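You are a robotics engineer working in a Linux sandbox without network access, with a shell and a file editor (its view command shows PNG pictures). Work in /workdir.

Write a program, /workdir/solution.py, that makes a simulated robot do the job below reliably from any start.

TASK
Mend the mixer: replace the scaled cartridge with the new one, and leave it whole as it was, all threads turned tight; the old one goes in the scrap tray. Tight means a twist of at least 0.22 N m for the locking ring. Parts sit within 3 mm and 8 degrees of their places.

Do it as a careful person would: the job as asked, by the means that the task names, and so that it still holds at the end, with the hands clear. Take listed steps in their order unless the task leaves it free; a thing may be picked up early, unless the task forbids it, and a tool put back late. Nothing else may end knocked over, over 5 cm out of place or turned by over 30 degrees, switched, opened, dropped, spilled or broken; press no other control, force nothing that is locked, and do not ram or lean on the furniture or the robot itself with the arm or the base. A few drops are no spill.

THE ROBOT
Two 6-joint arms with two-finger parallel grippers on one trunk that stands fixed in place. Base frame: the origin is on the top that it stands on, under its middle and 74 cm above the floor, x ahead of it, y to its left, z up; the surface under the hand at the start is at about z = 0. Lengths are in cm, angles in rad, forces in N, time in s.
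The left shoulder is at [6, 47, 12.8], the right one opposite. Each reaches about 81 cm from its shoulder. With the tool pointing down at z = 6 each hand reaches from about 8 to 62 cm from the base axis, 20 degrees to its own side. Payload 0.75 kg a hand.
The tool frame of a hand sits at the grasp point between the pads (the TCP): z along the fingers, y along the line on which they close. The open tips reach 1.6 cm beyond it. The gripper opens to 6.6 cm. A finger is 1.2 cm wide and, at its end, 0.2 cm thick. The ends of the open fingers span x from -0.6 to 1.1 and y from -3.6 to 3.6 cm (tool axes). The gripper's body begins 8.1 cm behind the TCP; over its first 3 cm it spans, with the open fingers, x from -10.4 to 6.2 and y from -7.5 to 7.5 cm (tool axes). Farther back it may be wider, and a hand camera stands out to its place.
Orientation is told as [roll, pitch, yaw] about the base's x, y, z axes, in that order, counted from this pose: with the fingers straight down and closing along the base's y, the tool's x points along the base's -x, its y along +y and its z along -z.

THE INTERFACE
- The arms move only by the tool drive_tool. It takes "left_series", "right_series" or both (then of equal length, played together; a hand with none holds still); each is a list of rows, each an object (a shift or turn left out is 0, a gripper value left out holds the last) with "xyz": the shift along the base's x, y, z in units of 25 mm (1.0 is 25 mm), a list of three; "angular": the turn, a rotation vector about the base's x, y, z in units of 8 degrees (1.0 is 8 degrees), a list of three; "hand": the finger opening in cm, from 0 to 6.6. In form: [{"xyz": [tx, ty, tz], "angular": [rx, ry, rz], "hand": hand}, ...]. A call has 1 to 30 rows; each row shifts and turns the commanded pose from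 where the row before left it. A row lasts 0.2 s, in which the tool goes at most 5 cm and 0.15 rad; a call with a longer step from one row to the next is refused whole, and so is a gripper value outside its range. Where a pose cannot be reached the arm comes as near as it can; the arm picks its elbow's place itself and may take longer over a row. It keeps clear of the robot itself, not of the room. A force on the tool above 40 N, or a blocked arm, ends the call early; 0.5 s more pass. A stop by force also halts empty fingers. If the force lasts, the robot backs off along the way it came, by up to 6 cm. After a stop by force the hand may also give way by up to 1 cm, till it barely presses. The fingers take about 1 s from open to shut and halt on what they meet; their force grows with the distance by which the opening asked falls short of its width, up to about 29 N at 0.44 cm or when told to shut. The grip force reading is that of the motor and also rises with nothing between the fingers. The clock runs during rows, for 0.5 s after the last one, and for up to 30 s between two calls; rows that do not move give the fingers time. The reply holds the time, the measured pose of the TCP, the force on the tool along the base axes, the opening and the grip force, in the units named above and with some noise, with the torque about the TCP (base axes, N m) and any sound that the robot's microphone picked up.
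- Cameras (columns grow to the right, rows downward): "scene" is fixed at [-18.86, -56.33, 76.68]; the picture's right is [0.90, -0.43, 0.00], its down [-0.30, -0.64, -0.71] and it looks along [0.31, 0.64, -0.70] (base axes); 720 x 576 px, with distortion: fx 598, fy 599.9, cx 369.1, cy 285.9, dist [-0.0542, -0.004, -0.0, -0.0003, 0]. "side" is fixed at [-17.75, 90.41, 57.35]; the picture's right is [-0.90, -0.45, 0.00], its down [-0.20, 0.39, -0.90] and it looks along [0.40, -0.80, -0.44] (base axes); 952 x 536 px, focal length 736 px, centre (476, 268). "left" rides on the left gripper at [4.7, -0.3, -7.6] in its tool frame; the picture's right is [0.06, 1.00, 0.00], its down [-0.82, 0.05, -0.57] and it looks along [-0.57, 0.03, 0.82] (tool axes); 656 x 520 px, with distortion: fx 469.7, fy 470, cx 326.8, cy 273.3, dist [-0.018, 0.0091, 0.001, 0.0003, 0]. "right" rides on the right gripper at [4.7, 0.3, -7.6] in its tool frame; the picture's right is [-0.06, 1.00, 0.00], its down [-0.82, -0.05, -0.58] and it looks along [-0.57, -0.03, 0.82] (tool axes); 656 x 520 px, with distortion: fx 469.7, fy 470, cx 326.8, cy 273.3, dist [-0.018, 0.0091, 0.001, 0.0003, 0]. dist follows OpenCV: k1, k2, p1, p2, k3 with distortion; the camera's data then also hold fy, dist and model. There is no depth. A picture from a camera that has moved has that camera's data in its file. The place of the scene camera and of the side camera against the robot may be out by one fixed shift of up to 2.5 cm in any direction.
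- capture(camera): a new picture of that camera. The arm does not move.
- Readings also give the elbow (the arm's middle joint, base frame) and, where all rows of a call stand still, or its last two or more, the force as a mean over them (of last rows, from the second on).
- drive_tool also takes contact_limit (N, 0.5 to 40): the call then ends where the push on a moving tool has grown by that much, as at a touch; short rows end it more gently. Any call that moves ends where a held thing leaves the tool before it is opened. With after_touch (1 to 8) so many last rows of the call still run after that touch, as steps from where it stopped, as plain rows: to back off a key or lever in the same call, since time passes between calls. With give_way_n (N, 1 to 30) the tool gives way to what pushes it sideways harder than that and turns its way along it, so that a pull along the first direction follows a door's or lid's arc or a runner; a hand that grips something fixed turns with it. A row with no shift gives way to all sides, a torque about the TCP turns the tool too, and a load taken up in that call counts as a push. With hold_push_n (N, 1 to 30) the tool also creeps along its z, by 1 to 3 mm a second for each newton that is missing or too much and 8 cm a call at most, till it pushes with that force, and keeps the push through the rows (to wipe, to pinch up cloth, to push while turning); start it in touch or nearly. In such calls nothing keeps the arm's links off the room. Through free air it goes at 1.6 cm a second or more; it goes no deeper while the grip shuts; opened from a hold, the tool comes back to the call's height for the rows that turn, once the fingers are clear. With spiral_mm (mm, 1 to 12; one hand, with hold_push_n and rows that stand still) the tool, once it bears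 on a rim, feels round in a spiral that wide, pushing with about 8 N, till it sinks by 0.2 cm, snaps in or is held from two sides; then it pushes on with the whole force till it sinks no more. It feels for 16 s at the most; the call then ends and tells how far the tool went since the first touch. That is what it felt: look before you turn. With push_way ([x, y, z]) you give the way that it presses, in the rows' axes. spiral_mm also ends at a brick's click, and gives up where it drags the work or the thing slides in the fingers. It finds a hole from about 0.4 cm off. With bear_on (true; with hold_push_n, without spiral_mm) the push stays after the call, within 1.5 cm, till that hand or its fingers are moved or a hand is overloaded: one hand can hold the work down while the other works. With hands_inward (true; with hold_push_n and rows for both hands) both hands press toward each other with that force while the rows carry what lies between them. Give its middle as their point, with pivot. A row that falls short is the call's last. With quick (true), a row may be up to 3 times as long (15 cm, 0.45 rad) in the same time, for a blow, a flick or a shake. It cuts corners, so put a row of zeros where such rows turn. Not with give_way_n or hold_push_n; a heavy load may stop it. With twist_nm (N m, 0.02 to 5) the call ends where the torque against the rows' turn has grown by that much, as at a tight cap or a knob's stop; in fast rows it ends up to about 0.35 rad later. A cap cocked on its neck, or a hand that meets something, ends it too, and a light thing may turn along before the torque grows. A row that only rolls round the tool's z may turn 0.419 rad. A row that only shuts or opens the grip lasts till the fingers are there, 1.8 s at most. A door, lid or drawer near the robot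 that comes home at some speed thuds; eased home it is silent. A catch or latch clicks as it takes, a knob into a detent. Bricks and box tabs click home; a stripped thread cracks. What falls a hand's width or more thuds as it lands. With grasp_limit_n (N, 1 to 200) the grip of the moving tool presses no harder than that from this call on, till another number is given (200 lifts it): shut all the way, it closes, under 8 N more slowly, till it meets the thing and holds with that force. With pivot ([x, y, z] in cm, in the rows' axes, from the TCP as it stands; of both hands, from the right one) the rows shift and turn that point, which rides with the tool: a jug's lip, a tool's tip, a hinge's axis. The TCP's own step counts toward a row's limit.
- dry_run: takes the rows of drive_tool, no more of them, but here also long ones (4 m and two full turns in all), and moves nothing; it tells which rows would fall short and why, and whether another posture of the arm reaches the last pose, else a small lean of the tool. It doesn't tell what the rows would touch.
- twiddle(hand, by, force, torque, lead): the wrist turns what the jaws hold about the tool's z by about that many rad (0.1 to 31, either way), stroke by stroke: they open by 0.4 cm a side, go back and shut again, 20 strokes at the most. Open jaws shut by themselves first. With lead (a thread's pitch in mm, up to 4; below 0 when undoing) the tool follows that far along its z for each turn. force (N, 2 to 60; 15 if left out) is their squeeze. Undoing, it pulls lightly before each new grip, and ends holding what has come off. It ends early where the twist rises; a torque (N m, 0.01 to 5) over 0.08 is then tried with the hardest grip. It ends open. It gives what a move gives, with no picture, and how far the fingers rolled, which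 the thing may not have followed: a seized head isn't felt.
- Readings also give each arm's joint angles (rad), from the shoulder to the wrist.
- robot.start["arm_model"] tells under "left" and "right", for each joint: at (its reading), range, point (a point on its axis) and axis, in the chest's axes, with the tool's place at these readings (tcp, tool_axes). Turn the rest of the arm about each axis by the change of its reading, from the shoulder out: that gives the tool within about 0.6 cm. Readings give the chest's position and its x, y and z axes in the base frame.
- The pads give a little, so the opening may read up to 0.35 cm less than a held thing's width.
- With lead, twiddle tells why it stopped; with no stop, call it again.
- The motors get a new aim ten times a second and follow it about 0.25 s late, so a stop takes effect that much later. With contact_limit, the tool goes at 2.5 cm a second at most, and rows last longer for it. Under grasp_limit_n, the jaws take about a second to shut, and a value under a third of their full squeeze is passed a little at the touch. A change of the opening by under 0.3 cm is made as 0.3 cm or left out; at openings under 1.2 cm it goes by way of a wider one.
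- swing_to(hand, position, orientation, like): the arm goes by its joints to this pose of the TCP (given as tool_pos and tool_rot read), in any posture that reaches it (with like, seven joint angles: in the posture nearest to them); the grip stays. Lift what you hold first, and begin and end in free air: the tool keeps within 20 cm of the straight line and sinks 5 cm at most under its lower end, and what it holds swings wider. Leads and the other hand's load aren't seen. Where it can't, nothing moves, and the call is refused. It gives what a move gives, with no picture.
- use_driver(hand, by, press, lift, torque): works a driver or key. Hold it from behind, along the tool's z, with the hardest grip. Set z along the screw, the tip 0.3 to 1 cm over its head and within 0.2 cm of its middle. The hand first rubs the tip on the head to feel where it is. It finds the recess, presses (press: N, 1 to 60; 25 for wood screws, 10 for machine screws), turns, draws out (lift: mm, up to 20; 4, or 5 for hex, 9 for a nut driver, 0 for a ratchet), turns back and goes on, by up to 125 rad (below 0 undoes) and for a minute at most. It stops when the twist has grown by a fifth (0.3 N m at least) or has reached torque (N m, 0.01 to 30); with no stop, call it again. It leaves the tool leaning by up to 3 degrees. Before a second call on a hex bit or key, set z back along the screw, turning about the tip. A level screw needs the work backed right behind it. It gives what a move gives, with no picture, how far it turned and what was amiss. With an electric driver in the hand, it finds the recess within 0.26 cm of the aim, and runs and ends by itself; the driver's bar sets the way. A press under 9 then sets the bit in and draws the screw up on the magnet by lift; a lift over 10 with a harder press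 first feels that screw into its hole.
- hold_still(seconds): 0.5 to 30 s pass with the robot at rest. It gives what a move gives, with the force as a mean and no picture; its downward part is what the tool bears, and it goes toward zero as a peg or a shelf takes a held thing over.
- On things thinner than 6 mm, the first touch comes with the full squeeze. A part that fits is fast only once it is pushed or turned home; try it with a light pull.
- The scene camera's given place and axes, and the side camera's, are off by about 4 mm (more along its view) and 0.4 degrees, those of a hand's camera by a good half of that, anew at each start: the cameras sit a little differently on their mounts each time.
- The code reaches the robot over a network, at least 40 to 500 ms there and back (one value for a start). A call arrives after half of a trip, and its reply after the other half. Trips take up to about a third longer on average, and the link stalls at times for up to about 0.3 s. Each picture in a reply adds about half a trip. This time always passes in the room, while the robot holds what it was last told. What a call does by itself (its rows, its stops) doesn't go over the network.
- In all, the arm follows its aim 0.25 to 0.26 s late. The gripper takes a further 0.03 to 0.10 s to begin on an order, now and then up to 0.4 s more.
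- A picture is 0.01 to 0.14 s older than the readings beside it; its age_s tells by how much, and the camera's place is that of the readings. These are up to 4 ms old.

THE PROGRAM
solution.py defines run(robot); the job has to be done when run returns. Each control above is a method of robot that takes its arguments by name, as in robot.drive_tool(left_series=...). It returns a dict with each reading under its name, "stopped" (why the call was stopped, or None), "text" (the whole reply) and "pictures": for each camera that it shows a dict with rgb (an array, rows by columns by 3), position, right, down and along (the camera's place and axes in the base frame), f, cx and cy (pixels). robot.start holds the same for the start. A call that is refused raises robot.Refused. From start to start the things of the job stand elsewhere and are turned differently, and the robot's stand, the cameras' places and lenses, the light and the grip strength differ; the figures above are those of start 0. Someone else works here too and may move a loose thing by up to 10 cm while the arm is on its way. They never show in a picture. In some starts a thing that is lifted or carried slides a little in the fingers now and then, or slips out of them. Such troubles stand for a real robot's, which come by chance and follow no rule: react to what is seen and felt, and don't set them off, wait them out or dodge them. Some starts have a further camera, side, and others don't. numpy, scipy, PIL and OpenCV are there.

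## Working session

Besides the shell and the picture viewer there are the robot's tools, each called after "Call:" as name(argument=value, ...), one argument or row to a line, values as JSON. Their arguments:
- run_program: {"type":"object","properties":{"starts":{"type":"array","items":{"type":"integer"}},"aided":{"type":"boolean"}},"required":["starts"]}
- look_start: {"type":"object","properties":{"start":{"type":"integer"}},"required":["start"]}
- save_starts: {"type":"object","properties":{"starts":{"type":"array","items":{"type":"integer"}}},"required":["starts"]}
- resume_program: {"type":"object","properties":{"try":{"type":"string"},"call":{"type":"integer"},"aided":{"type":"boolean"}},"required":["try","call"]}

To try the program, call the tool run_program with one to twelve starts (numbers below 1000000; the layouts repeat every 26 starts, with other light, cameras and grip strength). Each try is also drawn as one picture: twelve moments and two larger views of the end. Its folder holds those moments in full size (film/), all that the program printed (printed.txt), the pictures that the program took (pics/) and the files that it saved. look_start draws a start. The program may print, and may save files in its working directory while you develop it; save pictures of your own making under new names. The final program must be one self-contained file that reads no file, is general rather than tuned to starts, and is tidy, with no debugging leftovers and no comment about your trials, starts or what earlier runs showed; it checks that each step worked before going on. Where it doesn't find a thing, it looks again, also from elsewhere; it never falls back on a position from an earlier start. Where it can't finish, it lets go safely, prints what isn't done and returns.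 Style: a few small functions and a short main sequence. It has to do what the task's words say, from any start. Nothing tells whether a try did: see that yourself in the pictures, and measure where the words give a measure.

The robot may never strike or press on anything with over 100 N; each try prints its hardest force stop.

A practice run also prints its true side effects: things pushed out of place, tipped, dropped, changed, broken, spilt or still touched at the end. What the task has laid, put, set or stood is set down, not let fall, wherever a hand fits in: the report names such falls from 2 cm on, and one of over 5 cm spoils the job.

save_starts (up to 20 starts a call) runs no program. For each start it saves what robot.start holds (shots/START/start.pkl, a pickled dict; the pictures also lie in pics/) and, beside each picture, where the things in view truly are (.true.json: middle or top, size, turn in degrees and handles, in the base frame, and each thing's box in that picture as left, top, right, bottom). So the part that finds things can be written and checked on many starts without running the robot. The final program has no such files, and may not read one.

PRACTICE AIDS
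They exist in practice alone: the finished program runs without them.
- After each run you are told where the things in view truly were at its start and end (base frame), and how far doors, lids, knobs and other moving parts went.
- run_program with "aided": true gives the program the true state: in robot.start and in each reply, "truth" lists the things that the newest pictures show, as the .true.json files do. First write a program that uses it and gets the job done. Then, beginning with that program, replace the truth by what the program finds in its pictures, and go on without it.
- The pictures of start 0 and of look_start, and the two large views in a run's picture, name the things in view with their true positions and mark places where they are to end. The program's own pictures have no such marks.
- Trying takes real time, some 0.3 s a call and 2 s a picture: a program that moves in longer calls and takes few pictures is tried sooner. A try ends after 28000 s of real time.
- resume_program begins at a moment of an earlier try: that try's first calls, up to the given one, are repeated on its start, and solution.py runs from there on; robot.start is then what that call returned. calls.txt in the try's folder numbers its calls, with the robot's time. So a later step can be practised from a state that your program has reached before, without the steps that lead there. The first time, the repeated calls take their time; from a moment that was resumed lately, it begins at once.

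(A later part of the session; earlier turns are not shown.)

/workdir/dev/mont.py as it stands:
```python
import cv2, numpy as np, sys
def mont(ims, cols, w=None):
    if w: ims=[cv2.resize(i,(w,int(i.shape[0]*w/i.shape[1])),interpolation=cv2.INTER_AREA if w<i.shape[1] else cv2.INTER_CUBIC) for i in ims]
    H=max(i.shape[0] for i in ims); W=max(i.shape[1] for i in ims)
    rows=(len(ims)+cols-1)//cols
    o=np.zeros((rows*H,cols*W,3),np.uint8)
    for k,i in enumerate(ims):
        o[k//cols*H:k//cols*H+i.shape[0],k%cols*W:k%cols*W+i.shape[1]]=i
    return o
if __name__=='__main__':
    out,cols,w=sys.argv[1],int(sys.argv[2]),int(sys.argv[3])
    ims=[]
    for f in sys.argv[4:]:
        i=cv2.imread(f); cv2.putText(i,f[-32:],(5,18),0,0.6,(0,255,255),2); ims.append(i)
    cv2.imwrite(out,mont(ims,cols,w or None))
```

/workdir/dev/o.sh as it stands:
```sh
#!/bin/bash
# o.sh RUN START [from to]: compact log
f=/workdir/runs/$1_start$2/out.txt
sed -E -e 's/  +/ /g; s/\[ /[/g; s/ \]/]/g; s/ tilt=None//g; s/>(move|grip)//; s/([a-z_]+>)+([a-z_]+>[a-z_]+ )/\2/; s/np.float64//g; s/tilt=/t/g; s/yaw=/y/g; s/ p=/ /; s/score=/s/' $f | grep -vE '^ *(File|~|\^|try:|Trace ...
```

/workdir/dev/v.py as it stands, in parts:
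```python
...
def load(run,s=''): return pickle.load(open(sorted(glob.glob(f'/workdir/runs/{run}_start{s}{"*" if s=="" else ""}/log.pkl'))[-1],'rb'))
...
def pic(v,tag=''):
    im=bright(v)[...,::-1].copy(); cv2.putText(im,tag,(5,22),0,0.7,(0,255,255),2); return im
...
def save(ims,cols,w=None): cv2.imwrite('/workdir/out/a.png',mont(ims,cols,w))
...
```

Call:
run_program(
  starts=[101,102,103,105,107,109,111,114,115,119,120,127],
  aided=true,
)

```text
start 101: the program ran to its end; ended at 1349 s after 738 calls; force stops 0; side effects: none; picture: runs/041_start101/film.png
truly, at the start (base frame, cm): new cartridge middle [19.2, -5.5, 3.3], turned 49.0 degrees; mixer shroud middle [16.0, 12.0, 13.0], turned -90.0 degrees; mixer handle middle [13.0, 12.0, 16.5], turned -90.0 degrees; scrap top [20.0, -23.0, 0.4], turned -94.0 degrees; mixer leaflet middle [32.8, 37.2, 13.3], turned -87.0 degrees; notebook middle [47.0, -36.0, 0.7], turned -82.0 degrees; scrap tray middle [20.0, -23.0, 1.4], turned -94.0 degrees
truly, at the end (base frame, cm): new cartridge middle [15.9, 12.0, 13.5], turned -89.0 degrees; mixer shroud middle [16.0, 12.0, 13.0], turned -135.0 degrees; mixer handle middle [13.0, 12.0, 16.5], turned -89.0 degrees; scaled cartridge middle [20.4, -23.0, 3.7], turned -29.0 degrees; scrap top [20.0, -23.0, 0.4], turned -94.0 degrees; mixer leaflet middle [32.8, 37.2, 13.3], turned -87.0 degrees; scrap tray middle [20.0, -23.0, 1.4], turned -94.0 degrees; notebook middle [47.0, -36.0, 0.7], turned -82.0 degrees; marker pen middle [49.0, -21.0, 0.9], turned -15.0 degrees

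start 102: the program ran to its end; ended at 1094 s after 719 calls; force stops 0; side effects: none; picture: runs/041_start102/film.png
truly, at the start (base frame, cm): new cartridge middle [15.7, -7.7, 3.3], turned -93.0 degrees; mixer shroud middle [16.0, 12.0, 13.0], turned -90.0 degrees; mixer handle middle [13.0, 12.0, 16.5], turned -90.0 degrees; scrap top [20.0, -23.0, 0.4], turned -94.0 degrees; mixer leaflet middle [45.9, 30.6, 13.3], turned -98.0 degrees; notebook middle [47.0, -36.0, 0.7], turned -82.0 degrees; scrap tray middle [20.0, -23.0, 1.4], turned -94.0 degrees
truly, at the end (base frame, cm): mixer shroud middle [16.0, 12.0, 13.0], turned -92.0 degrees; mixer handle middle [13.0, 12.0, 16.5], turned -90.0 degrees; scaled cartridge middle [20.2, -23.0, 3.7], turned -21.0 degrees; scrap top [20.0, -23.0, 0.4], turned -94.0 degrees; scrap tray middle [20.0, -23.0, 1.4], turned -94.0 degrees; mixer leaflet middle [45.9, 30.6, 13.3], turned -98.0 degrees; notebook middle [47.0, -36.0, 0.7], turned -82.0 degrees; marker pen middle [49.0, -21.0, 0.9], turned -15.0 degrees

start 103: the program ran to its end; ended at 1372 s after 782 calls; force stops 0; side effects: none; picture: runs/041_start103/film.png
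truly, at the start (base frame, cm): new cartridge middle [8.5, -22.6, 3.3], turned -123.0 degrees; mixer shroud middle [16.0, 12.0, 13.0], turned -90.0 degrees; mixer handle middle [13.0, 12.0, 16.5], turned -90.0 degrees; scrap top [20.0, -23.0, 0.4], turned -94.0 degrees; mixer leaflet middle [38.2, 43.3, 13.3], turned -92.0 degrees; notebook middle [47.0, -36.0, 0.7], turned -82.0 degrees; scrap tray middle [20.0, -23.0, 1.4], turned -94.0 degrees
truly, at the end (base frame, cm): new cartridge middle [15.8, 12.0, 13.5], turned -88.0 degrees; mixer shroud middle [16.0, 12.0, 13.0], turned -92.0 degrees; mixer handle middle [13.0, 12.0, 16.5], turned -90.0 degrees; scaled cartridge middle [20.5, -23.1, 3.7], turned -30.0 degrees; scrap top [20.0, -23.3, 0.4], turned -93.0 degrees; scrap tray middle [20.0, -23.3, 1.4], turned -93.0 degrees; mixer leaflet middle [38.2, 43.3, 13.3], turned -92.0 degrees; notebook middle [47.0, -36.0, 0.7], turned -82.0 degrees

start 105: the program ran to its end; ended at 902 s after 463 calls; force stops 0; side effects: none; picture: runs/041_start105/film.png
truly, at the start (base frame, cm): new cartridge middle [9.3, -5.0, 3.3], turned 5.0 degrees; mixer shroud middle [16.0, 12.0, 13.0], turned -90.0 degrees; mixer handle middle [13.0, 12.0, 16.5], turned -90.0 degrees; scrap top [19.0, -13.9, 0.4], turned -108.0 degrees; mixer leaflet middle [40.0, 49.9, 13.3], turned -79.0 degrees; notebook middle [47.0, -36.0, 0.7], turned -82.0 degrees
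truly, at the end (base frame, cm): new cartridge middle [17.3, 12.0, 14.9], turned -80.0 degrees; heat limiter middle [18.8, 27.1, 0.5], turned -90.0 degrees; locking ring middle [36.9, 16.4, 1.4], turned 45.0 degrees; mixer shroud middle [29.6, 10.6, 2.2], turned -90.0 degrees; mixer handle middle [27.5, 21.7, 1.2], turned -136.0 degrees; scaled cartridge middle [19.8, -13.8, 3.7], turned -23.0 degrees; scrap top [19.0, -13.9, 0.4], turned -108.0 degrees; scrap tray middle [19.0, -13.9, 1.4], turned -108.0 degrees; mixer leaflet middle [40.0, 49.9, 13.3], turned -79.0 degrees; notebook middle [47.0, -36.0, 0.7], turned -82.0 degrees

start 107: the program ran to its end; ended at 1482 s after 978 calls; force stops 0; side effects: mx old was dropped, not set down; picture: runs/041_start107/film.png
truly, at the start (base frame, cm): new cartridge middle [21.6, 2.6, 3.3], turned -23.0 degrees; mixer shroud middle [16.0, 12.0, 13.0], turned -90.0 degrees; mixer handle middle [13.0, 12.0, 16.5], turned -90.0 degrees; scrap top [20.0, -23.0, 0.4], turned -94.0 degrees; mixer leaflet middle [33.6, 51.7, 13.3], turned -73.0 degrees; notebook middle [47.0, -36.0, 0.7], turned -82.0 degrees; scrap tray middle [20.0, -23.0, 1.4], turned -94.0 degrees
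truly, at the end (base frame, cm): new cartridge middle [21.6, 2.6, 3.3], turned -23.0 degrees; heat limiter middle [19.0, 27.0, 0.5], turned -141.0 degrees; locking ring middle [36.7, 16.4, 1.4], turned 45.0 degrees; mixer shroud middle [29.6, 10.5, 2.2], turned -90.0 degrees; mixer handle middle [27.3, 21.6, 1.2], turned -135.0 degrees; scaled cartridge middle [15.0, -7.7, 1.2], turned 91.0 degrees; scrap top [20.0, -23.0, 0.4], turned -94.0 degrees; scrap tray middle [20.0, -23.0, 1.4], turned -94.0 degrees; mixer leaflet middle [33.6, 51.7, 13.3], turned -73.0 degrees; notebook middle [47.0, -36.0, 0.7], turned -82.0 degrees

start 109: the program ran to its end; ended at 966 s after 570 calls; force stops 0; side effects: none; picture: runs/041_start109/film.png
truly, at the start (base frame, cm): new cartridge middle [7.1, -19.3, 3.3], turned 154.0 degrees; mixer shroud middle [16.0, 12.0, 13.0], turned -90.0 degrees; mixer handle middle [13.0, 12.0, 16.5], turned -90.0 degrees; scrap top [18.6, -5.9, 0.4], turned 87.0 degrees; mixer leaflet middle [37.1, 32.0, 13.3], turned -91.0 degrees; notebook middle [47.0, -36.0, 0.7], turned -82.0 degrees
truly, at the end (base frame, cm): mixer shroud middle [16.0, 12.0, 13.0], turned -90.0 degrees; mixer handle middle [13.0, 12.0, 16.5], turned -89.0 degrees; scaled cartridge middle [18.3, -6.0, 3.7], turned -164.0 degrees; scrap top [18.6, -5.9, 0.4], turned 87.0 degrees; mixer leaflet middle [37.1, 32.0, 13.3], turned -91.0 degrees; scrap tray middle [18.6, -5.9, 1.4], turned 87.0 degrees; notebook middle [47.0, -36.0, 0.7], turned -82.0 degrees

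start 111: the program ran to its end; ended at 1117 s after 668 calls; force stops 0; side effects: none; picture: runs/041_start111/film.png
truly, at the start (base frame, cm): new cartridge middle [5.8, -13.6, 3.3], turned 79.0 degrees; mixer shroud middle [16.0, 2.0, 13.0], turned -90.0 degrees; mixer handle middle [13.0, 2.0, 16.5], turned -90.0 degrees; scrap top [20.0, -33.0, 0.4], turned -94.0 degrees; mixer leaflet middle [32.1, 36.9, 13.3], turned -88.0 degrees; notebook middle [47.0, -46.0, 0.7], turned -82.0 degrees; scrap tray middle [20.0, -33.0, 1.4], turned -94.0 degrees; marker pen middle [49.0, -31.0, 0.9], turned -15.0 degrees
truly, at the end (base frame, cm): new cartridge middle [15.8, 2.0, 13.5], turned -89.0 degrees; mixer shroud middle [16.0, 2.0, 13.0], turned -89.0 degrees; mixer handle middle [13.0, 2.0, 16.5], turned -90.0 degrees; scaled cartridge middle [20.3, -32.7, 3.7], turned -36.0 degrees; scrap top [20.0, -33.0, 0.4], turned -94.0 degrees; mixer leaflet middle [32.1, 36.9, 13.3], turned -88.0 degrees; scrap tray middle [20.0, -33.0, 1.4], turned -94.0 degrees; marker pen middle [49.0, -31.0, 0.9], turned -15.0 degrees

start 114: the program ran to its end; ended at 1287 s after 638 calls; force stops 0; side effects: none; picture: runs/041_start114/film.png
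truly, at the start (base frame, cm): new cartridge middle [8.8, -7.7, 3.3], turned -23.0 degrees; mixer shroud middle [16.0, 7.0, 13.0], turned -90.0 degrees; mixer handle middle [13.0, 7.0, 16.5], turned -90.0 degrees; scrap top [20.0, -28.0, 0.4], turned -94.0 degrees; scrap tray middle [20.0, -28.0, 1.4], turned -94.0 degrees; mixer leaflet middle [32.4, 43.0, 13.3], turned -108.0 degrees; marker pen middle [49.0, -26.0, 0.9], turned -15.0 degrees
truly, at the end (base frame, cm): new cartridge middle [15.8, 7.0, 13.5], turned -87.0 degrees; heat limiter middle [16.0, 7.0, 14.4], turned -86.0 degrees; locking ring middle [16.0, 7.0, 12.6], turned 154.0 degrees; mixer shroud middle [5.6, 19.1, 2.3], turned 90.0 degrees; mixer handle middle [28.8, 13.7, 1.2], turned -136.0 degrees; scaled cartridge middle [20.2, -28.3, 3.7], turned -36.0 degrees; scrap top [20.0, -28.0, 0.4], turned -94.0 degrees; scrap tray middle [20.0, -28.0, 1.4], turned -94.0 degrees; mixer leaflet middle [32.4, 43.0, 13.3], turned -108.0 degrees; notebook middle [47.0, -41.0, 0.7], turned -82.0 degrees; marker pen middle [49.0, -26.0, 0.9], turned -15.0 degrees

start 115: the program ran to its end; ended at 901 s after 464 calls; force stops 0; side effects: none; picture: runs/041_start115/film.png
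truly, at the start (base frame, cm): new cartridge middle [8.6, -4.1, 3.3], turned -19.0 degrees; mixer shroud middle [16.0, 12.0, 13.0], turned -90.0 degrees; mixer handle middle [13.0, 12.0, 16.5], turned -90.0 degrees; scrap top [14.3, -13.7, 0.4], turned 3.0 degrees; mixer leaflet middle [36.8, 30.1, 13.3], turned -82.0 degrees; notebook middle [47.0, -36.0, 0.7], turned -82.0 degrees
truly, at the end (base frame, cm): new cartridge middle [9.8, 3.8, 3.4], turned -54.0 degrees; heat limiter middle [1.2, 16.5, 0.5], turned -135.0 degrees; locking ring middle [28.2, -1.6, 1.4], turned 45.0 degrees; mixer shroud middle [20.7, 0.0, 2.2], turned -180.0 degrees; mixer handle middle [17.5, 27.0, 1.2], turned -90.0 degrees; scaled cartridge middle [14.6, -13.9, 3.7], turned -14.0 degrees; scrap top [14.3, -13.7, 0.4], turned 3.0 degrees; mixer leaflet middle [36.8, 30.1, 13.3], turned -82.0 degrees; scrap tray middle [14.3, -13.7, 1.4], turned 3.0 degrees; notebook middle [47.0, -36.0, 0.7], turned -82.0 degrees

start 119: the program ran to its end; ended at 1080 s after 672 calls; force stops 0; side effects: none; picture: runs/041_start119/film.png
truly, at the start (base frame, cm): new cartridge middle [15.4, -0.5, 3.3], turned -81.0 degrees; mixer shroud middle [16.0, 12.0, 13.0], turned -90.0 degrees; mixer handle middle [13.0, 12.0, 16.5], turned -90.0 degrees; scrap top [11.7, -19.2, 0.4], turned -170.0 degrees; mixer leaflet middle [40.3, 32.8, 13.3], turned -99.0 degrees; notebook middle [47.0, -36.0, 0.7], turned -82.0 degrees
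truly, at the end (base frame, cm): new cartridge middle [15.8, 12.0, 13.5], turned -89.0 degrees; mixer shroud middle [16.0, 12.0, 13.0], turned -90.0 degrees; mixer handle middle [13.0, 12.0, 16.5], turned -90.0 degrees; scaled cartridge middle [11.5, -19.4, 3.7], turned -11.0 degrees; scrap top [11.7, -19.2, 0.4], turned -170.0 degrees; scrap tray middle [11.7, -19.2, 1.4], turned -170.0 degrees; mixer leaflet middle [40.3, 32.8, 13.3], turned -99.0 degrees; notebook middle [47.0, -36.0, 0.7], turned -82.0 degrees; marker pen middle [49.0, -21.0, 0.9], turned -15.0 degrees

start 120: the program ran to its end; ended at 1216 s after 768 calls; force stops 0; side effects: none; picture: runs/041_start120/film.png
truly, at the start (base frame, cm): new cartridge middle [22.4, 1.9, 3.3], turned 105.0 degrees; mixer shroud middle [16.0, 12.0, 13.0], turned -90.0 degrees; mixer handle middle [13.0, 12.0, 16.5], turned -90.0 degrees; scrap top [14.2, -12.1, 0.4], turned -65.0 degrees; mixer leaflet middle [37.0, 32.3, 13.3], turned -95.0 degrees; notebook middle [47.0, -36.0, 0.7], turned -82.0 degrees
truly, at the end (base frame, cm): new cartridge middle [15.8, 12.0, 13.5], turned -90.0 degrees; mixer shroud middle [16.0, 12.0, 13.0], turned -90.0 degrees; mixer handle middle [13.0, 12.0, 16.5], turned -90.0 degrees; scaled cartridge middle [14.3, -11.8, 3.7], turned -3.0 degrees; scrap top [14.2, -12.1, 0.4], turned -65.0 degrees; mixer leaflet middle [37.0, 32.3, 13.3], turned -95.0 degrees; scrap tray middle [14.2, -12.1, 1.4], turned -65.0 degrees; notebook middle [47.0, -36.0, 0.7], turned -82.0 degrees; marker pen middle [49.0, -21.0, 0.9], turned -15.0 degrees

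start 127: the program ran to its end; ended at 1145 s after 770 calls; force stops 0; side effects: none; picture: runs/041_start127/film.png
truly, at the start (base frame, cm): new cartridge middle [19.2, -5.5, 3.3], turned 49.0 degrees; mixer shroud middle [16.0, 12.0, 13.0], turned -90.0 degrees; mixer handle middle [13.0, 12.0, 16.5], turned -90.0 degrees; scrap top [20.0, -23.0, 0.4], turned -94.0 degrees; mixer leaflet middle [32.8, 37.2, 13.3], turned -87.0 degrees; notebook middle [47.0, -36.0, 0.7], turned -82.0 degrees; scrap tray middle [20.0, -23.0, 1.4], turned -94.0 degrees
truly, at the end (base frame, cm): new cartridge middle [15.8, 12.0, 13.5], turned -90.0 degrees; mixer shroud middle [16.0, 12.0, 13.0], turned -90.0 degrees; mixer handle middle [13.0, 12.0, 16.5], turned -90.0 degrees; scaled cartridge middle [20.3, -23.0, 3.7], turned -17.0 degrees; scrap top [20.0, -23.0, 0.4], turned -94.0 degrees; mixer leaflet middle [32.8, 37.2, 13.3], turned -87.0 degrees; scrap tray middle [20.0, -23.0, 1.4], turned -94.0 degrees; notebook middle [47.0, -36.0, 0.7], turned -82.0 degrees; marker pen middle [49.0, -21.0, 0.9], turned -15.0 degrees
```

```bash
cd /workdir; cat dev/s.sh; for s in 105 107 114 115; do dev/s.sh 041 $s | cut -c1-200 | awk '{k=$0; sub(/^ *#[0-9]+ /,"",k); if (k==p) {n++} else {if(n) print "     x"n+1; n=0; print}; p=k}'; done
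```

```text
#!/bin/bash
# s.sh RUN [START]: one line per step + troubles
for d in /workdir/runs/$1_start${2:-*}; do echo "== $(basename $d)"; python3 - $d/out.txt <<'P'
import sys,re
n='';last=None;out=[]
for l in open(sys.argv[1]):
    m=re.match(r'#(\d+) (\S+) (\d+) (\w+)(>(\w+))?',l)
    if m:
        n=m.group(1)
        if 'stopped' in l and 'twist' not in l and 'torque' not in l: out.append(f"#{n} {m.group(4)}>{m.group(6)} "+re.search(r"'stopped': '(.{0,110})",l).group(1)[17:])
        if 'crack' in l: out.append(f'#{n} CRACK')
    elif re.match(r'Once|Stopped|The mixer|On with|END|Traceback|\w+Error|sol\.|DROP|NOTE',l): out.append(f'#{n} '+l.strip()[:170])
prev=None;c=0
for o in out:
    k=o.split(' ',1)[1]
    if k==prev: print(' '+o.split(' ')[0],end='')
    else: print(('\n' if prev else '')+'  '+o,end='')
    prev=k
print()
P
done
== 041_start105
  # NOTE plan [('new', 'put_on+descend', 2), ('limiter', 'put_on+travel', 1)]
  #346 DROP ('new', 'put_on+descend', 2) row 0 of 1
  #347 refit>put_on (practice drop): the held thing left the tool'} T: new [ 1.45  0.03 11.6 ] yaw=10 tilt=33
  #347 Once more, as the new cartridge has slipped out of the fingers.
  #460 Stopped, as the new cartridge is nowhere to be seen. Not done: refit the new cartridge, refit the locking ring, refit the heat limiter, refit the shroud, refit the handle
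  #461 END real 1144 calls 461
== 041_start107
  # NOTE plan [('scaled', 'set_down+travel', 1), ('limiter', 'take+lift', 3)]
  #144 DROP ('limiter', 'take+lift', 3) row 0 of 1
  #145 remove>take (practice drop): the held thing left the tool'} T: limiter [ 0.    0.   13.95] yaw=-7 tilt=0
  #145 Once more, as the heat limiter has slipped out of the fingers.
  #307 DROP ('scaled', 'set_down+travel', 1) row 8 of 10
  #308 set_aside>set_down (practice drop): the held thing left the tool'} T: sca [ -3.2  -19.05  -2.1 ] yaw=89 tilt=90
  #308 Once more, as the scaled cartridge has slipped out of the fingers.
  #380 Once more, as the scrap tray is no longer there. #415 #450 #483 #515 #548 #580 #613 #646 #682 #717 #751 #786 #819 #853 #887 #921 #956
  #956 Stopped, as the scaled cartridge does not get to its place. Not done: scrap the scaled cartridge, refit the new cartridge, refit the locking ring, refit the heat limiter,
  #974 END real 1480 calls 974
== 041_start114
  # NOTE plan [('limiter', 'put_on+travel', 1), ('shroud', 'set_down+travel', 1)]
  #104 DROP ('shroud', 'set_down+travel', 1) row 3 of 14
  #105 set_aside>set_down (practice drop): the held thing left the tool'} T: shroud [-19.3  21.8   0.1] yaw=95 tilt=90
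  #105 Once more, as the shroud has slipped out of the fingers.
  #475 DROP ('limiter', 'put_on+travel', 1) row 4 of 12
  #476 refit>put_on (practice drop): the held thing left the tool'} T: limiter [-4.1  14.3   0.05] yaw=7 tilt=0
  #476 Once more, as the heat limiter has slipped out of the fingers.
  #633 Stopped, as the shroud is nowhere to be seen. Not done: refit the shroud, refit the handle.
  #634 END real 1350 calls 634
== 041_start115
  # NOTE plan [('limiter', 'put_on+descend', 1), ('new', 'put_on+travel', 1)]
  #339 DROP ('new', 'put_on+travel', 1) row 7 of 15
  #340 refit>put_on (practice drop): the held thing left the tool'} T: new [-6.08 -8.11  0.1 ] yaw=36 tilt=33
  #340 Once more, as the new cartridge has slipped out of the fingers.
  #461 Stopped, as the new cartridge is nowhere to be seen. Not done: refit the new cartridge, refit the locking ring, refit the heat limiter, refit the shroud, refit the handle
  #462 END real 1105 calls 462
```

```bash
cd /workdir; echo 107; W=200 dev/o.sh 041 107 372 384 | grep -v ">push\|>steer"; echo 114; W=200 dev/o.sh 041 114 104 125 | grep -v ">push\|>steer\|VIEW" | cut -c1-150; W=200 dev/o.sh 041 114 520 560 | grep "locate\|T: " | cut -c1-170 | head -30
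```

```text
107
#372 VIEW 84 take>reach_for 
 refine v84 [-2.62 -16.12 1.15] y-91.3 t[-1.3 -57.3] up=-0.0 s0.75
#376 r 694 reach_for>close_on [-2.76 -20.69 1.93] t[0.7 24.1] y-92 F=[1. -1.9 1.4] Tz=-0.01 w=1.67 T: sca [-2.9 -18.95 -2.] y91 t90
#377 r 695 scrap>take [-3.06 -22.04 5.24] t[0.6 23.8] y-91 F=[1.8 6.4 -3.1] Tz=0.01 w=1.67 foot=[-2.97 -17.46 4.44] T: sca [-3.3 -20.35 1.3] y89 t90
#378 r 702 look_from>travel [3.59 -35.13 16.63] t[-1.1 -0.1] y53 F=[1.2 3.3 -1.3] Tz=-0.08 w=1.67 foot=[1.26 -38.2 14.05] T: sca [2.66 -36.25 11.9] y161 t66
#379 r 703 look_from>travel [3.89 -35.89 17.06] t[-1.2 -0.2] y58 F=[0.4 2.1 -2.1] Tz=-0.08 w=1.67 foot=[1.86 -39.17 14.49] T: sca [3.15 -37.07 12.4] y167 t66
#380 VIEW 85 look_at>look_from 
Once more, as the scrap tray is no longer there.
#381 r 709 set_down>travel [0.47 -19.32 7.47] t[-23. 0.5] y0 F=[-0.6 0.7 2.2] Tz=-0.05 w=1.67 foot=[-4.09 -19.36 6.6] T: sca [-1.45 -19.48 3.5] y174 t89
114
#104 l 190 take>lift [-0.07 -0.05 20.95] t[0.2 -0.4] y-0 F=[1.2 -0.4 -4.7] Tz=-0.11 w=4.4 foot=[-0.06 -0.07 18.26] T: shroud [0. 0. 18.5] y0 t0
DROP ('shroud', 'set_down+travel', 1) row 3 of 14
#105 l 195 set_down>travel [-2.17 6.48 22.07] t[0.3 -0.7] y22 F=[-0.4 -1.1 2.3] Tz=0.0 w=0.0 foot=[-2.15 6.45 19.38] {'stopped': 'stopped in row 1 (pr
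Once more, as the shroud has slipped out of the fingers.
#106 l 199 look_from>travel [-2.67 8.31 20.43] t[-0.4 1.3] y-77 F=[1.5 -8.8 2.1] Tz=0.08 w=6.59 
 locate shroud v30 [-5.64 5.67 5.13] y0.6 t[57.3 0.6] up=-0.0 s0.49
#108 l 205 look_from>travel [-3.9 6.18 21.32] t[0.1 -0.8] y15 F=[-0.1 1.6 1.] Tz=-0.07 w=6.59 
 locate shroud v31 [-6.33 4.47 5.07] y0.6 t[57.3 0.6] up=0.0 s0.42
#110 l 214 look_from>travel [-2.67 6.52 23.98] t[-0.3 1.3] y176 F=[-0.4 5.1 -2.9] Tz=0.07 w=6.59 
#111 l 217 look_from>travel [-2.36 6.51 24.63] t[-0. 1.2] y135 F=[-2.3 5.3 -3.5] Tz=0.1 w=6.59 
#113 l 220 look_from>travel [-2.32 6.34 24.68] t[-0.3 0.5] y-166 F=[-0.3 3.7 -4.2] Tz=-0.07 w=6.59 
#115 l 223 look_from>travel [-2.44 6.11 24.96] t[-0.5 -0.2] y-107 F=[-0.3 1.1 -3.3] Tz=-0.1 w=6.59 
#117 l 226 look_from>travel [-2.22 6.07 25.07] t[0.1 -0.5] y-47 F=[-1.9 -1. -1.2] Tz=-0.03 w=6.59 
#119 l 230 look_from>travel [-2. 6.25 25.29] t[0.4 -0.5] y13 F=[1.7 -7.9 3.8] Tz=-0.11 w=6.59 
#121 l 233 look_from>travel [-1.95 6.58 24.97] t[0.3 0.4] y73 F=[2.2 -8.6 3.7] Tz=-0.08 w=6.59 
 locate shroud v32 [-19.07 19.59 2.24] y94.2 t[-4.1 57.1] up=0.0 s0.83
 locate shroud v33 [-24.33 -18.42 4.42] y-0.0 t[0.1 -0.3] up=-1.0 s0.45
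 locate shroud v34 [-11.81 -7.49 2.22] y7.6 t[56.8 7.6] up=0.0 s0.46
 locate shroud v35 [2.63 7.32 5.05] y-89.9 t[0.1 -57.3] up=0.0 s0.47
 locate shroud v36 [2.57 6.74 5.04] y-90.0 t[-0. -57.3] up=-0.0 s0.39
 locate shroud v37 [2.95 6.29 5.04] y-90.3 t[-0.3 -57.3] up=-0.0 s0.49
#123 l 268 look_from>travel [-0.86 2.3 21.35] t[-0.9 -0.5] y-75 F=[-1.2 5.2 -1.2] Tz=0.08 w=6.59 
 locate shroud v38 [-1.07 -0.04 14.53] y65.0 t[24.3 51.9] up=-0.0 s0.44
#125 l 274 look_from>travel [-1.65 -0.63 21.07] t[0.4 -0.3] y16 F=[-0.6 3.2 0.3] Tz=-0.1 w=6.59 
#520 l 968 lower>push [-0.03 -0.09 16.64] t[0.1 0.4] y1 F=[-0.1 -1.6 3.6] Tz=-0.06 w=2.55 foot=[0.05 0.05 14.83] T: limiter [0. 0. 14.95] y3 t0
#521 l 969 lower>push [-0.05 -0.06 16.37] t[0.1 0.4] y1 F=[1. -1.6 2.5] Tz=-0.07 w=2.55 foot=[0.03 0.08 14.55] T: limiter [0. 0.1 14.65] y3 t0
#522 l 970 lower>push [-0.04 -0.07 16.27] t[0.1 0.3] y1 F=[0. -1.3 2.8] Tz=-0.01 w=2.55 foot=[0.04 0.07 14.46] T: limiter [0. 0. 14.45] y3 t0
#523 l 971 lower>push [-0. -0.14 16.06] t[0.1 0.3] y1 F=[-0.2 -1.3 3.4] Tz=-0.11 w=2.55 foot=[0.07 0. 14.25] T: limiter [0. 0. 14.25] y3 t0
#524 l 972 lower>push [-0.03 -0.12 15.81] t[0.1 0.4] y1 F=[0.5 0.6 2.] Tz=-0.05 w=2.55 foot=[0.04 0.02 13.99] T: limiter [0. 0. 14.05] y4 t0
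#525 l 973 lower>push [-0.04 -0.12 15.74] t[0.1 0.3] y1 F=[0.5 -0.5 7.3] Tz=-0.04 w=2.55 foot=[0.03 0.02 13.93] T: limiter [0. 0. 13.95] y4 t0
 locate limiter v90 [-0. 0.04 14.09] y-0.0 t[-0.9 1.8] up=1.0 s0.93
 locate shroud v91 [-19.07 19.69 2.23] y94.4 t[-4.4 57.1] up=0.0 s0.72
#546 l 1004 reach_for>close_on [-19.26 21.33 2.88] t[-1.6 23.7] y-85 F=[0.2 1.7 2.7] Tz=-0.01 w=4.48 T: shroud [-19.3 21.8 0.1] y94 t90
#547 l 1005 refit>take [-19.17 20.3 6.02] t[-1.2 24.8] y-86 F=[0.7 1.1 -4.8] Tz=-0.07 w=4.48 foot=[-18.98 18.63 5.39] T: shroud [-19.2 20.8 3.3] y95 t89
#548 l 1012 set_down>travel [-9.72 11.42 8.54] t[-22.8 -0.9] y0 F=[0.6 -0.4 3.5] Tz=0.02 w=4.48 foot=[-8.02 11.49 7.98] T: shroud [-10.1 11.5 5.7] y-180 t91
#549 l 1013 descend>steer [-9.98 11.85 7.28] t[-23.5 0.1] y0 F=[0.9 -1. 3.7] Tz=0.02 w=4.48 foot=[-8.28 11.92 6.69] T: shroud [-10.4 12. 4.5] y-180 t90
#550 l 1014 steer>push [-10.05 12.03 6.31] t[-23.5 -0.2] y0 F=[0.7 -2.4 3.] Tz=0.01 w=4.48 foot=[-8.36 12.1 5.72] T: shroud [-10.5 12.1 3.5] y-180 t90
#551 l 1015 steer>push [-9.97 11.9 5.03] t[-23.3 -0.2] y0 F=[0.2 -0.8 4.] Tz=0.0 w=4.48 foot=[-8.28 11.98 4.45] T: shroud [-10.4 12. 2.2] y-180 t90
#552 l 1016 steer>push [-10. 11.85 3.96] t[-23.3 -0.3] y1 F=[0.2 -1.2 4.] Tz=-0.02 w=4.48 foot=[-8.3 11.93 3.38] T: shroud [-10.4 12. 1.1] y-180 t90
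#553 l 1017 lower>push [-9.99 11.91 3.71] t[-23.3 -0.3] y1 F=[-0.2 -0.9 2.9] Tz=0.0 w=4.48 foot=[-8.3 12. 3.14] T: shroud [-10.4 12. 0.9] y-180 t90
#554 l 1018 lower>push [-10. 11.98 3.51] t[-23.3 -0.3] y1 F=[0.6 -0.3 3.5] Tz=-0.03 w=4.48 foot=[-8.3 12.07 2.93] T: shroud [-10.4 12.1 0.7] y-180 t90
#555 l 1019 lower>push [-10. 12. 3.28] t[-23.3 -0.3] y1 F=[0.4 -1.2 1.9] Tz=-0.01 w=4.48 foot=[-8.31 12.09 2.7] T: shroud [-10.4 12.1 0.5] y-180 t90
#556 l 1020 lower>push [-9.99 12.01 3.11] t[-23.3 -0.2] y1 F=[0.3 -2. 3.4] Tz=-0.01 w=4.48 foot=[-8.29 12.09 2.54] T: shroud [-10.4 12.1 0.3] y-180 t90
#557 l 1021 lower>push [-9.99 12.01 2.97] t[-23.3 -0.2] y1 F=[0.5 -0.2 3.3] Tz=-0.02 w=4.48 foot=[-8.3 12.09 2.4] T: shroud [-10.4 12.1 0.1] y-180 t90
```

```bash
cd /workdir; echo 105; W=200 dev/o.sh 041 105 338 385 | grep -v ">push\|>steer" | grep -v "travel" | cut -c1-170; echo 115; W=200 dev/o.sh 041 115 340 385 | grep "locate\|VIEW" | cut -c1-150 | head -40
```

```text
105
#341 l 533 reach_for>close_on [-6.78 -16.85 4.97] t[-0.3 0.2] y109 F=[-0.6 -2.3 3.9] Tz=0.09 w=1.62 T: new [-6.91 -16.95 0.] y95 t0
#342 l 534 refit>take [-6.82 -16.27 7.13] t[-0.4 2.5] y109 F=[0.4 0.1 -5.] Tz=-0.02 w=1.62 foot=[-6.78 -16.06 2.21] T: new [-6.91 -16.25 2.2] y95 t3
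#345 VIEW 56 put_on>check_hold 
 refine v56 [0.03 -0.27 14.85] y-0.9 t[-0.9 1.4] up=1.0 s0.86
DROP ('new', 'put_on+descend', 2) row 0 of 1
Once more, as the new cartridge has slipped out of the fingers.
#349 VIEW 57 look_at>look_from 
 locate rtridge v57 [-1.4 0.69 13.45] y-18.8 t[54.3 -18.1] up=0.0 s0.56
#351 VIEW 58 look_at>look_from 
 locate rtridge v58 [-1.92 -0.38 13.49] y8.1 t[56.7 8.2] up=0.0 s0.60
#354 VIEW 59 look_round>look_from 
#356 VIEW 60 look_round>look_from 
#358 VIEW 61 look_round>look_from 
#360 VIEW 62 look_round>look_from 
#362 VIEW 63 look_round>look_from 
#364 VIEW 64 look_round>look_from 
 locate rtridge v59 [-0.33 0.51 13.5] y-48.6 t[38. -42.9] up=0.0 s0.55
 locate rtridge v60 [-0.21 -0.1 12.08] y3.3 t[29.5 2.8] up=0.9 s0.78
 locate rtridge v61 [-1.21 0.39 13.48] y-11.3 t[56.2 -11.2] up=-0.0 s0.53
 locate rtridge v62 [-2.2 0.48 13.54] y-7.4 t[56.8 -7.6] up=0.0 s0.62
 locate rtridge v63 [-2.14 -0.39 13.48] y8.7 t[56.6 8.7] up=-0.0 s0.61
 locate rtridge v64 [-2.15 -1.13 13.42] y22.2 t[53. 21.7] up=0.0 s0.65
#366 VIEW 65 look_at>look_from 
 locate rtridge v65 [-1.41 0.66 13.48] y-18.2 t[54.5 -17.6] up=0.0 s0.56
#368 VIEW 66 look_at>look_from 
 locate rtridge v66 [-1.91 -0.44 13.5] y9.3 t[56.5 9.2] up=0.0 s0.61
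#370 VIEW 67 look_at>look_from 
 locate rtridge v67 [-1.22 0.51 13.7] y-14.8 t[55.3 -14.9] up=-0.0 s0.55
#372 VIEW 68 look_at>look_from 
 locate rtridge v68 [-1.7 -0.63 13.44] y16.4 t[55. 16.2] up=0.0 s0.59
#374 VIEW 69 look_at>look_from 
 locate rtridge v69 [-1.38 0.7 13.42] y-19.6 t[54.1 -18.9] up=0.0 s0.58
#376 VIEW 70 look_at>look_from 
 locate rtridge v70 [-1.76 -0.34 13.46] y8.6 t[56.6 8.6] up=0.0 s0.58
#379 VIEW 71 look_round>look_from 
#381 VIEW 72 look_round>look_from 
#383 VIEW 73 look_round>look_from 
#385 VIEW 74 look_round>look_from 
115
#342 VIEW 56 look_at>look_from 
 locate rtridge v56 [-6.01 -8.18 -0.08] y35.8 t[-0.2 0.2] up=1.0 s0.52
#344 VIEW 57 look_at>look_from 
 locate rtridge v57 [-8. -8.61 1.9] y-125.5 t[54.2 16.3] up=-0.2 s0.55
#347 VIEW 58 look_round>look_from 
#349 VIEW 59 look_round>look_from 
#351 VIEW 60 look_round>look_from 
#353 VIEW 61 look_round>look_from 
#355 VIEW 62 look_round>look_from 
#357 VIEW 63 look_round>look_from 
 locate rtridge v58 [-3.9 -10.92 1.34] y133.5 t[-39.4 41.6] up=-0.0 s0.68
 locate rtridge v59 [-3.42 -10.5 1.23] y147.1 t[-48.1 31.1] up=-0.0 s0.60
 locate rtridge v60 [-4.22 -8.78 -0.02] y80.4 t[0. 0.1] up=1.0 s0.55
 locate rtridge v61 [-7.39 -8.58 1.49] y5.2 t[56.8 7.1] up=-0.0 s0.53
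 locate rtridge v62 [-6.43 -8.03 1.13] y138.7 t[56.8 5.4] up=0.1 s-0.37
 locate rtridge v63 [-2.86 -5.4 0.] y-0.0 t[0. 0.] up=1.0 s0.00
#359 VIEW 64 look_at>look_from 
 locate rtridge v64 [-0.28 0.4 13.11] y-7.3 t[-5.4 16.3] up=1.0 s-0.31
#361 VIEW 65 look_at>look_from 
 locate rtridge v65 [-0.68 -0.4 12.99] y-4.1 t[-15.7 -2.2] up=1.0 s-0.33
#363 VIEW 66 look_at>look_from 
 locate rtridge v66 [-7.42 -7.78 1.37] y-178.4 t[57.2 -1.1] up=-0.0 s0.53
#365 VIEW 67 look_at>look_from 
 locate rtridge v67 [-5.35 -10.71 1.33] y94.6 t[-4.6 57.1] up=-0.0 s0.56
#367 VIEW 68 look_at>look_from 
 locate rtridge v68 [-7.46 -8.36 1.6] y-1.4 t[56.8 7.1] up=-0.1 s0.46
#369 VIEW 69 look_at>look_from 
 locate rtridge v69 [-6.4 -7.71 -0.03] y46.1 t[0. 0.1] up=1.0 s0.51
#372 VIEW 70 look_round>look_from 
#374 VIEW 71 look_round>look_from 
#376 VIEW 72 look_round>look_from 
#378 VIEW 73 look_round>look_from 
#380 VIEW 74 look_round>look_from 
#382 VIEW 75 look_round>look_from 
 locate rtridge v70 [-1.47 -8.41 1.22] y171.4 t[-56.6 8.7] up=-0.0 s0.58
 locate rtridge v71 [-3.43 -8.5 1.34] y-177.8 t[-57.3 -2.] up=0.0 s0.62
 locate rtridge v72 [-1.77 -5.07 4.5] y173.9 t[54.2 -15.6] up=-0.2 s-0.64
 locate rtridge v73 [6.34 -21.93 1.27] y38.2 t[45. 35.4] up=-0.0 s-0.95
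 locate rtridge v74 [25.08 -23.54 1.27] y50.2 t[37.2 43.5] up=0.0 s-0.91
 locate rtridge v75 [6.71 13.35 1.32] y177.8 t[-57.3 2.2] up=-0.0 s-0.44
```

```bash
cd /workdir; cat > /tmp/a.py <<'E'
import sys; sys.path.insert(0,'/workdir/dev')
from v import *
ims=[]
for s,I in ((105,(57,58,60)),(115,(56,57,58)),(107,(85,)),(114,())):
    V=load('041',s)['views']
    if s==114:
        I=[i for i,v in enumerate(V) if v.n>557][:4]+[i for i,v in enumerate(V) if v.n>557][8:9]
    ims+=[pic(V[i],f'{s} v{i}') for i in I]
save(ims,3,540)
E
python3 /tmp/a.py; W=200 dev/o.sh 041 114 558 640 | grep "locate" | cut -c1-100 | head -30
```

```text
 locate shroud v94 [-8.22 12.72 2.33] y-178.2 t[-57.3 -1.8] up=0.0 s0.53
 locate shroud v95 [-9.81 10.06 2.46] y91.4 t[-1.4 57.3] up=-0.0 s0.58
 locate shroud v96 [-8.14 11.34 2.24] y-179.7 t[-57.3 -0.3] up=0.0 s0.71
 locate shroud v97 [-9.69 13.53 2.29] y-96.4 t[-6.4 -56.9] up=0.0 s0.61
 locate shroud v98 [-8.22 12.83 2.29] y-178.5 t[-57.3 -1.5] up=0.0 s0.57
 locate shroud v99 [-8.26 12.84 2.21] y-177.1 t[-57.2 -2.9] up=-0.0 s0.60
 locate shroud v100 [-4.93 7.58 5.02] y-91.5 t[-1.5 -57.3] up=0.0 s0.52
 locate shroud v101 [-8.18 12.06 2.12] y-179.0 t[-57.3 -1.] up=-0.0 s0.75
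 locate shroud v102 [-8.16 12.13 2.1] y-180.0 t[-57.3 -0.] up=0.0 s0.62
 locate shroud v103 [-8.17 12.11 2.17] y-179.9 t[-57.3 -0.1] up=-0.0 s0.63
 locate shroud v104 [-6.06 5.11 5.04] y0.5 t[57.3 0.5] up=0.0 s0.52
 locate shroud v105 [-4.53 6.47 5.01] y-91.1 t[-1.1 -57.3] up=-0.0 s0.39
 locate shroud v106 [-8.08 12.04 2.34] y-179.5 t[-57.3 -0.5] up=-0.0 s0.80
 locate shroud v107 [3.82 18.12 2.27] y73.0 t[16.8 54.8] up=0.0 s0.61
 locate shroud v108 [6.32 1.53 5.05] y-179.1 t[-57.3 -0.9] up=0.0 s0.61
 locate shroud v109 [5.88 1.13 5.08] y179.5 t[-57.3 0.5] up=0.0 s0.55
 locate shroud v110 [12.61 7.84 2.28] y-135.7 t[-41. -40.] up=-0.0 s0.42
 locate shroud v111 [-8.2 11.96 2.25] y-179.2 t[-57.3 -0.8] up=-0.0 s0.83
 locate shroud v112 [-8.21 12.68 2.27] y-178.2 t[-57.3 -1.8] up=0.0 s0.60
 locate shroud v113 [-9.76 10. 2.28] y90.6 t[-0.6 57.3] up=0.0 s0.54
 locate shroud v114 [2.5 18.45 2.31] y72.6 t[17.2 54.7] up=0.0 s0.37
 locate shroud v115 [2.75 17.98 2.36] y75.7 t[14.1 55.5] up=0.0 s0.40
 locate shroud v116 [5.26 0.02 5.1] y176.7 t[-57.2 3.3] up=-0.0 s0.46
 locate shroud v117 [6.6 4.45 4.97] y-179.6 t[-57.3 -0.4] up=0.0 s0.48
 locate shroud v118 [-7.91 11.78 2.32] y-173.8 t[-57. -6.2] up=-0.0 s0.72
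 locate shroud v119 [-8.09 11.45 2.28] y-168.9 t[-56.2 -11.] up=-0.0 s0.53
 locate shroud v120 [-3.16 -6.03 5.07] y90.3 t[-0.3 57.3] up=-0.0 s0.50
 locate shroud v121 [4.5 -4.17 5.04] y-177.0 t[-57.2 -3.] up=-0.0 s0.41
 locate shroud v122 [14.84 3.52 2.34] y163.0 t[-54.8 16.8] up=0.0 s0.42
 locate shroud v123 [3.04 -7.34 5.04] y89.6 t[0.4 57.3] up=0.0 s0.47
```

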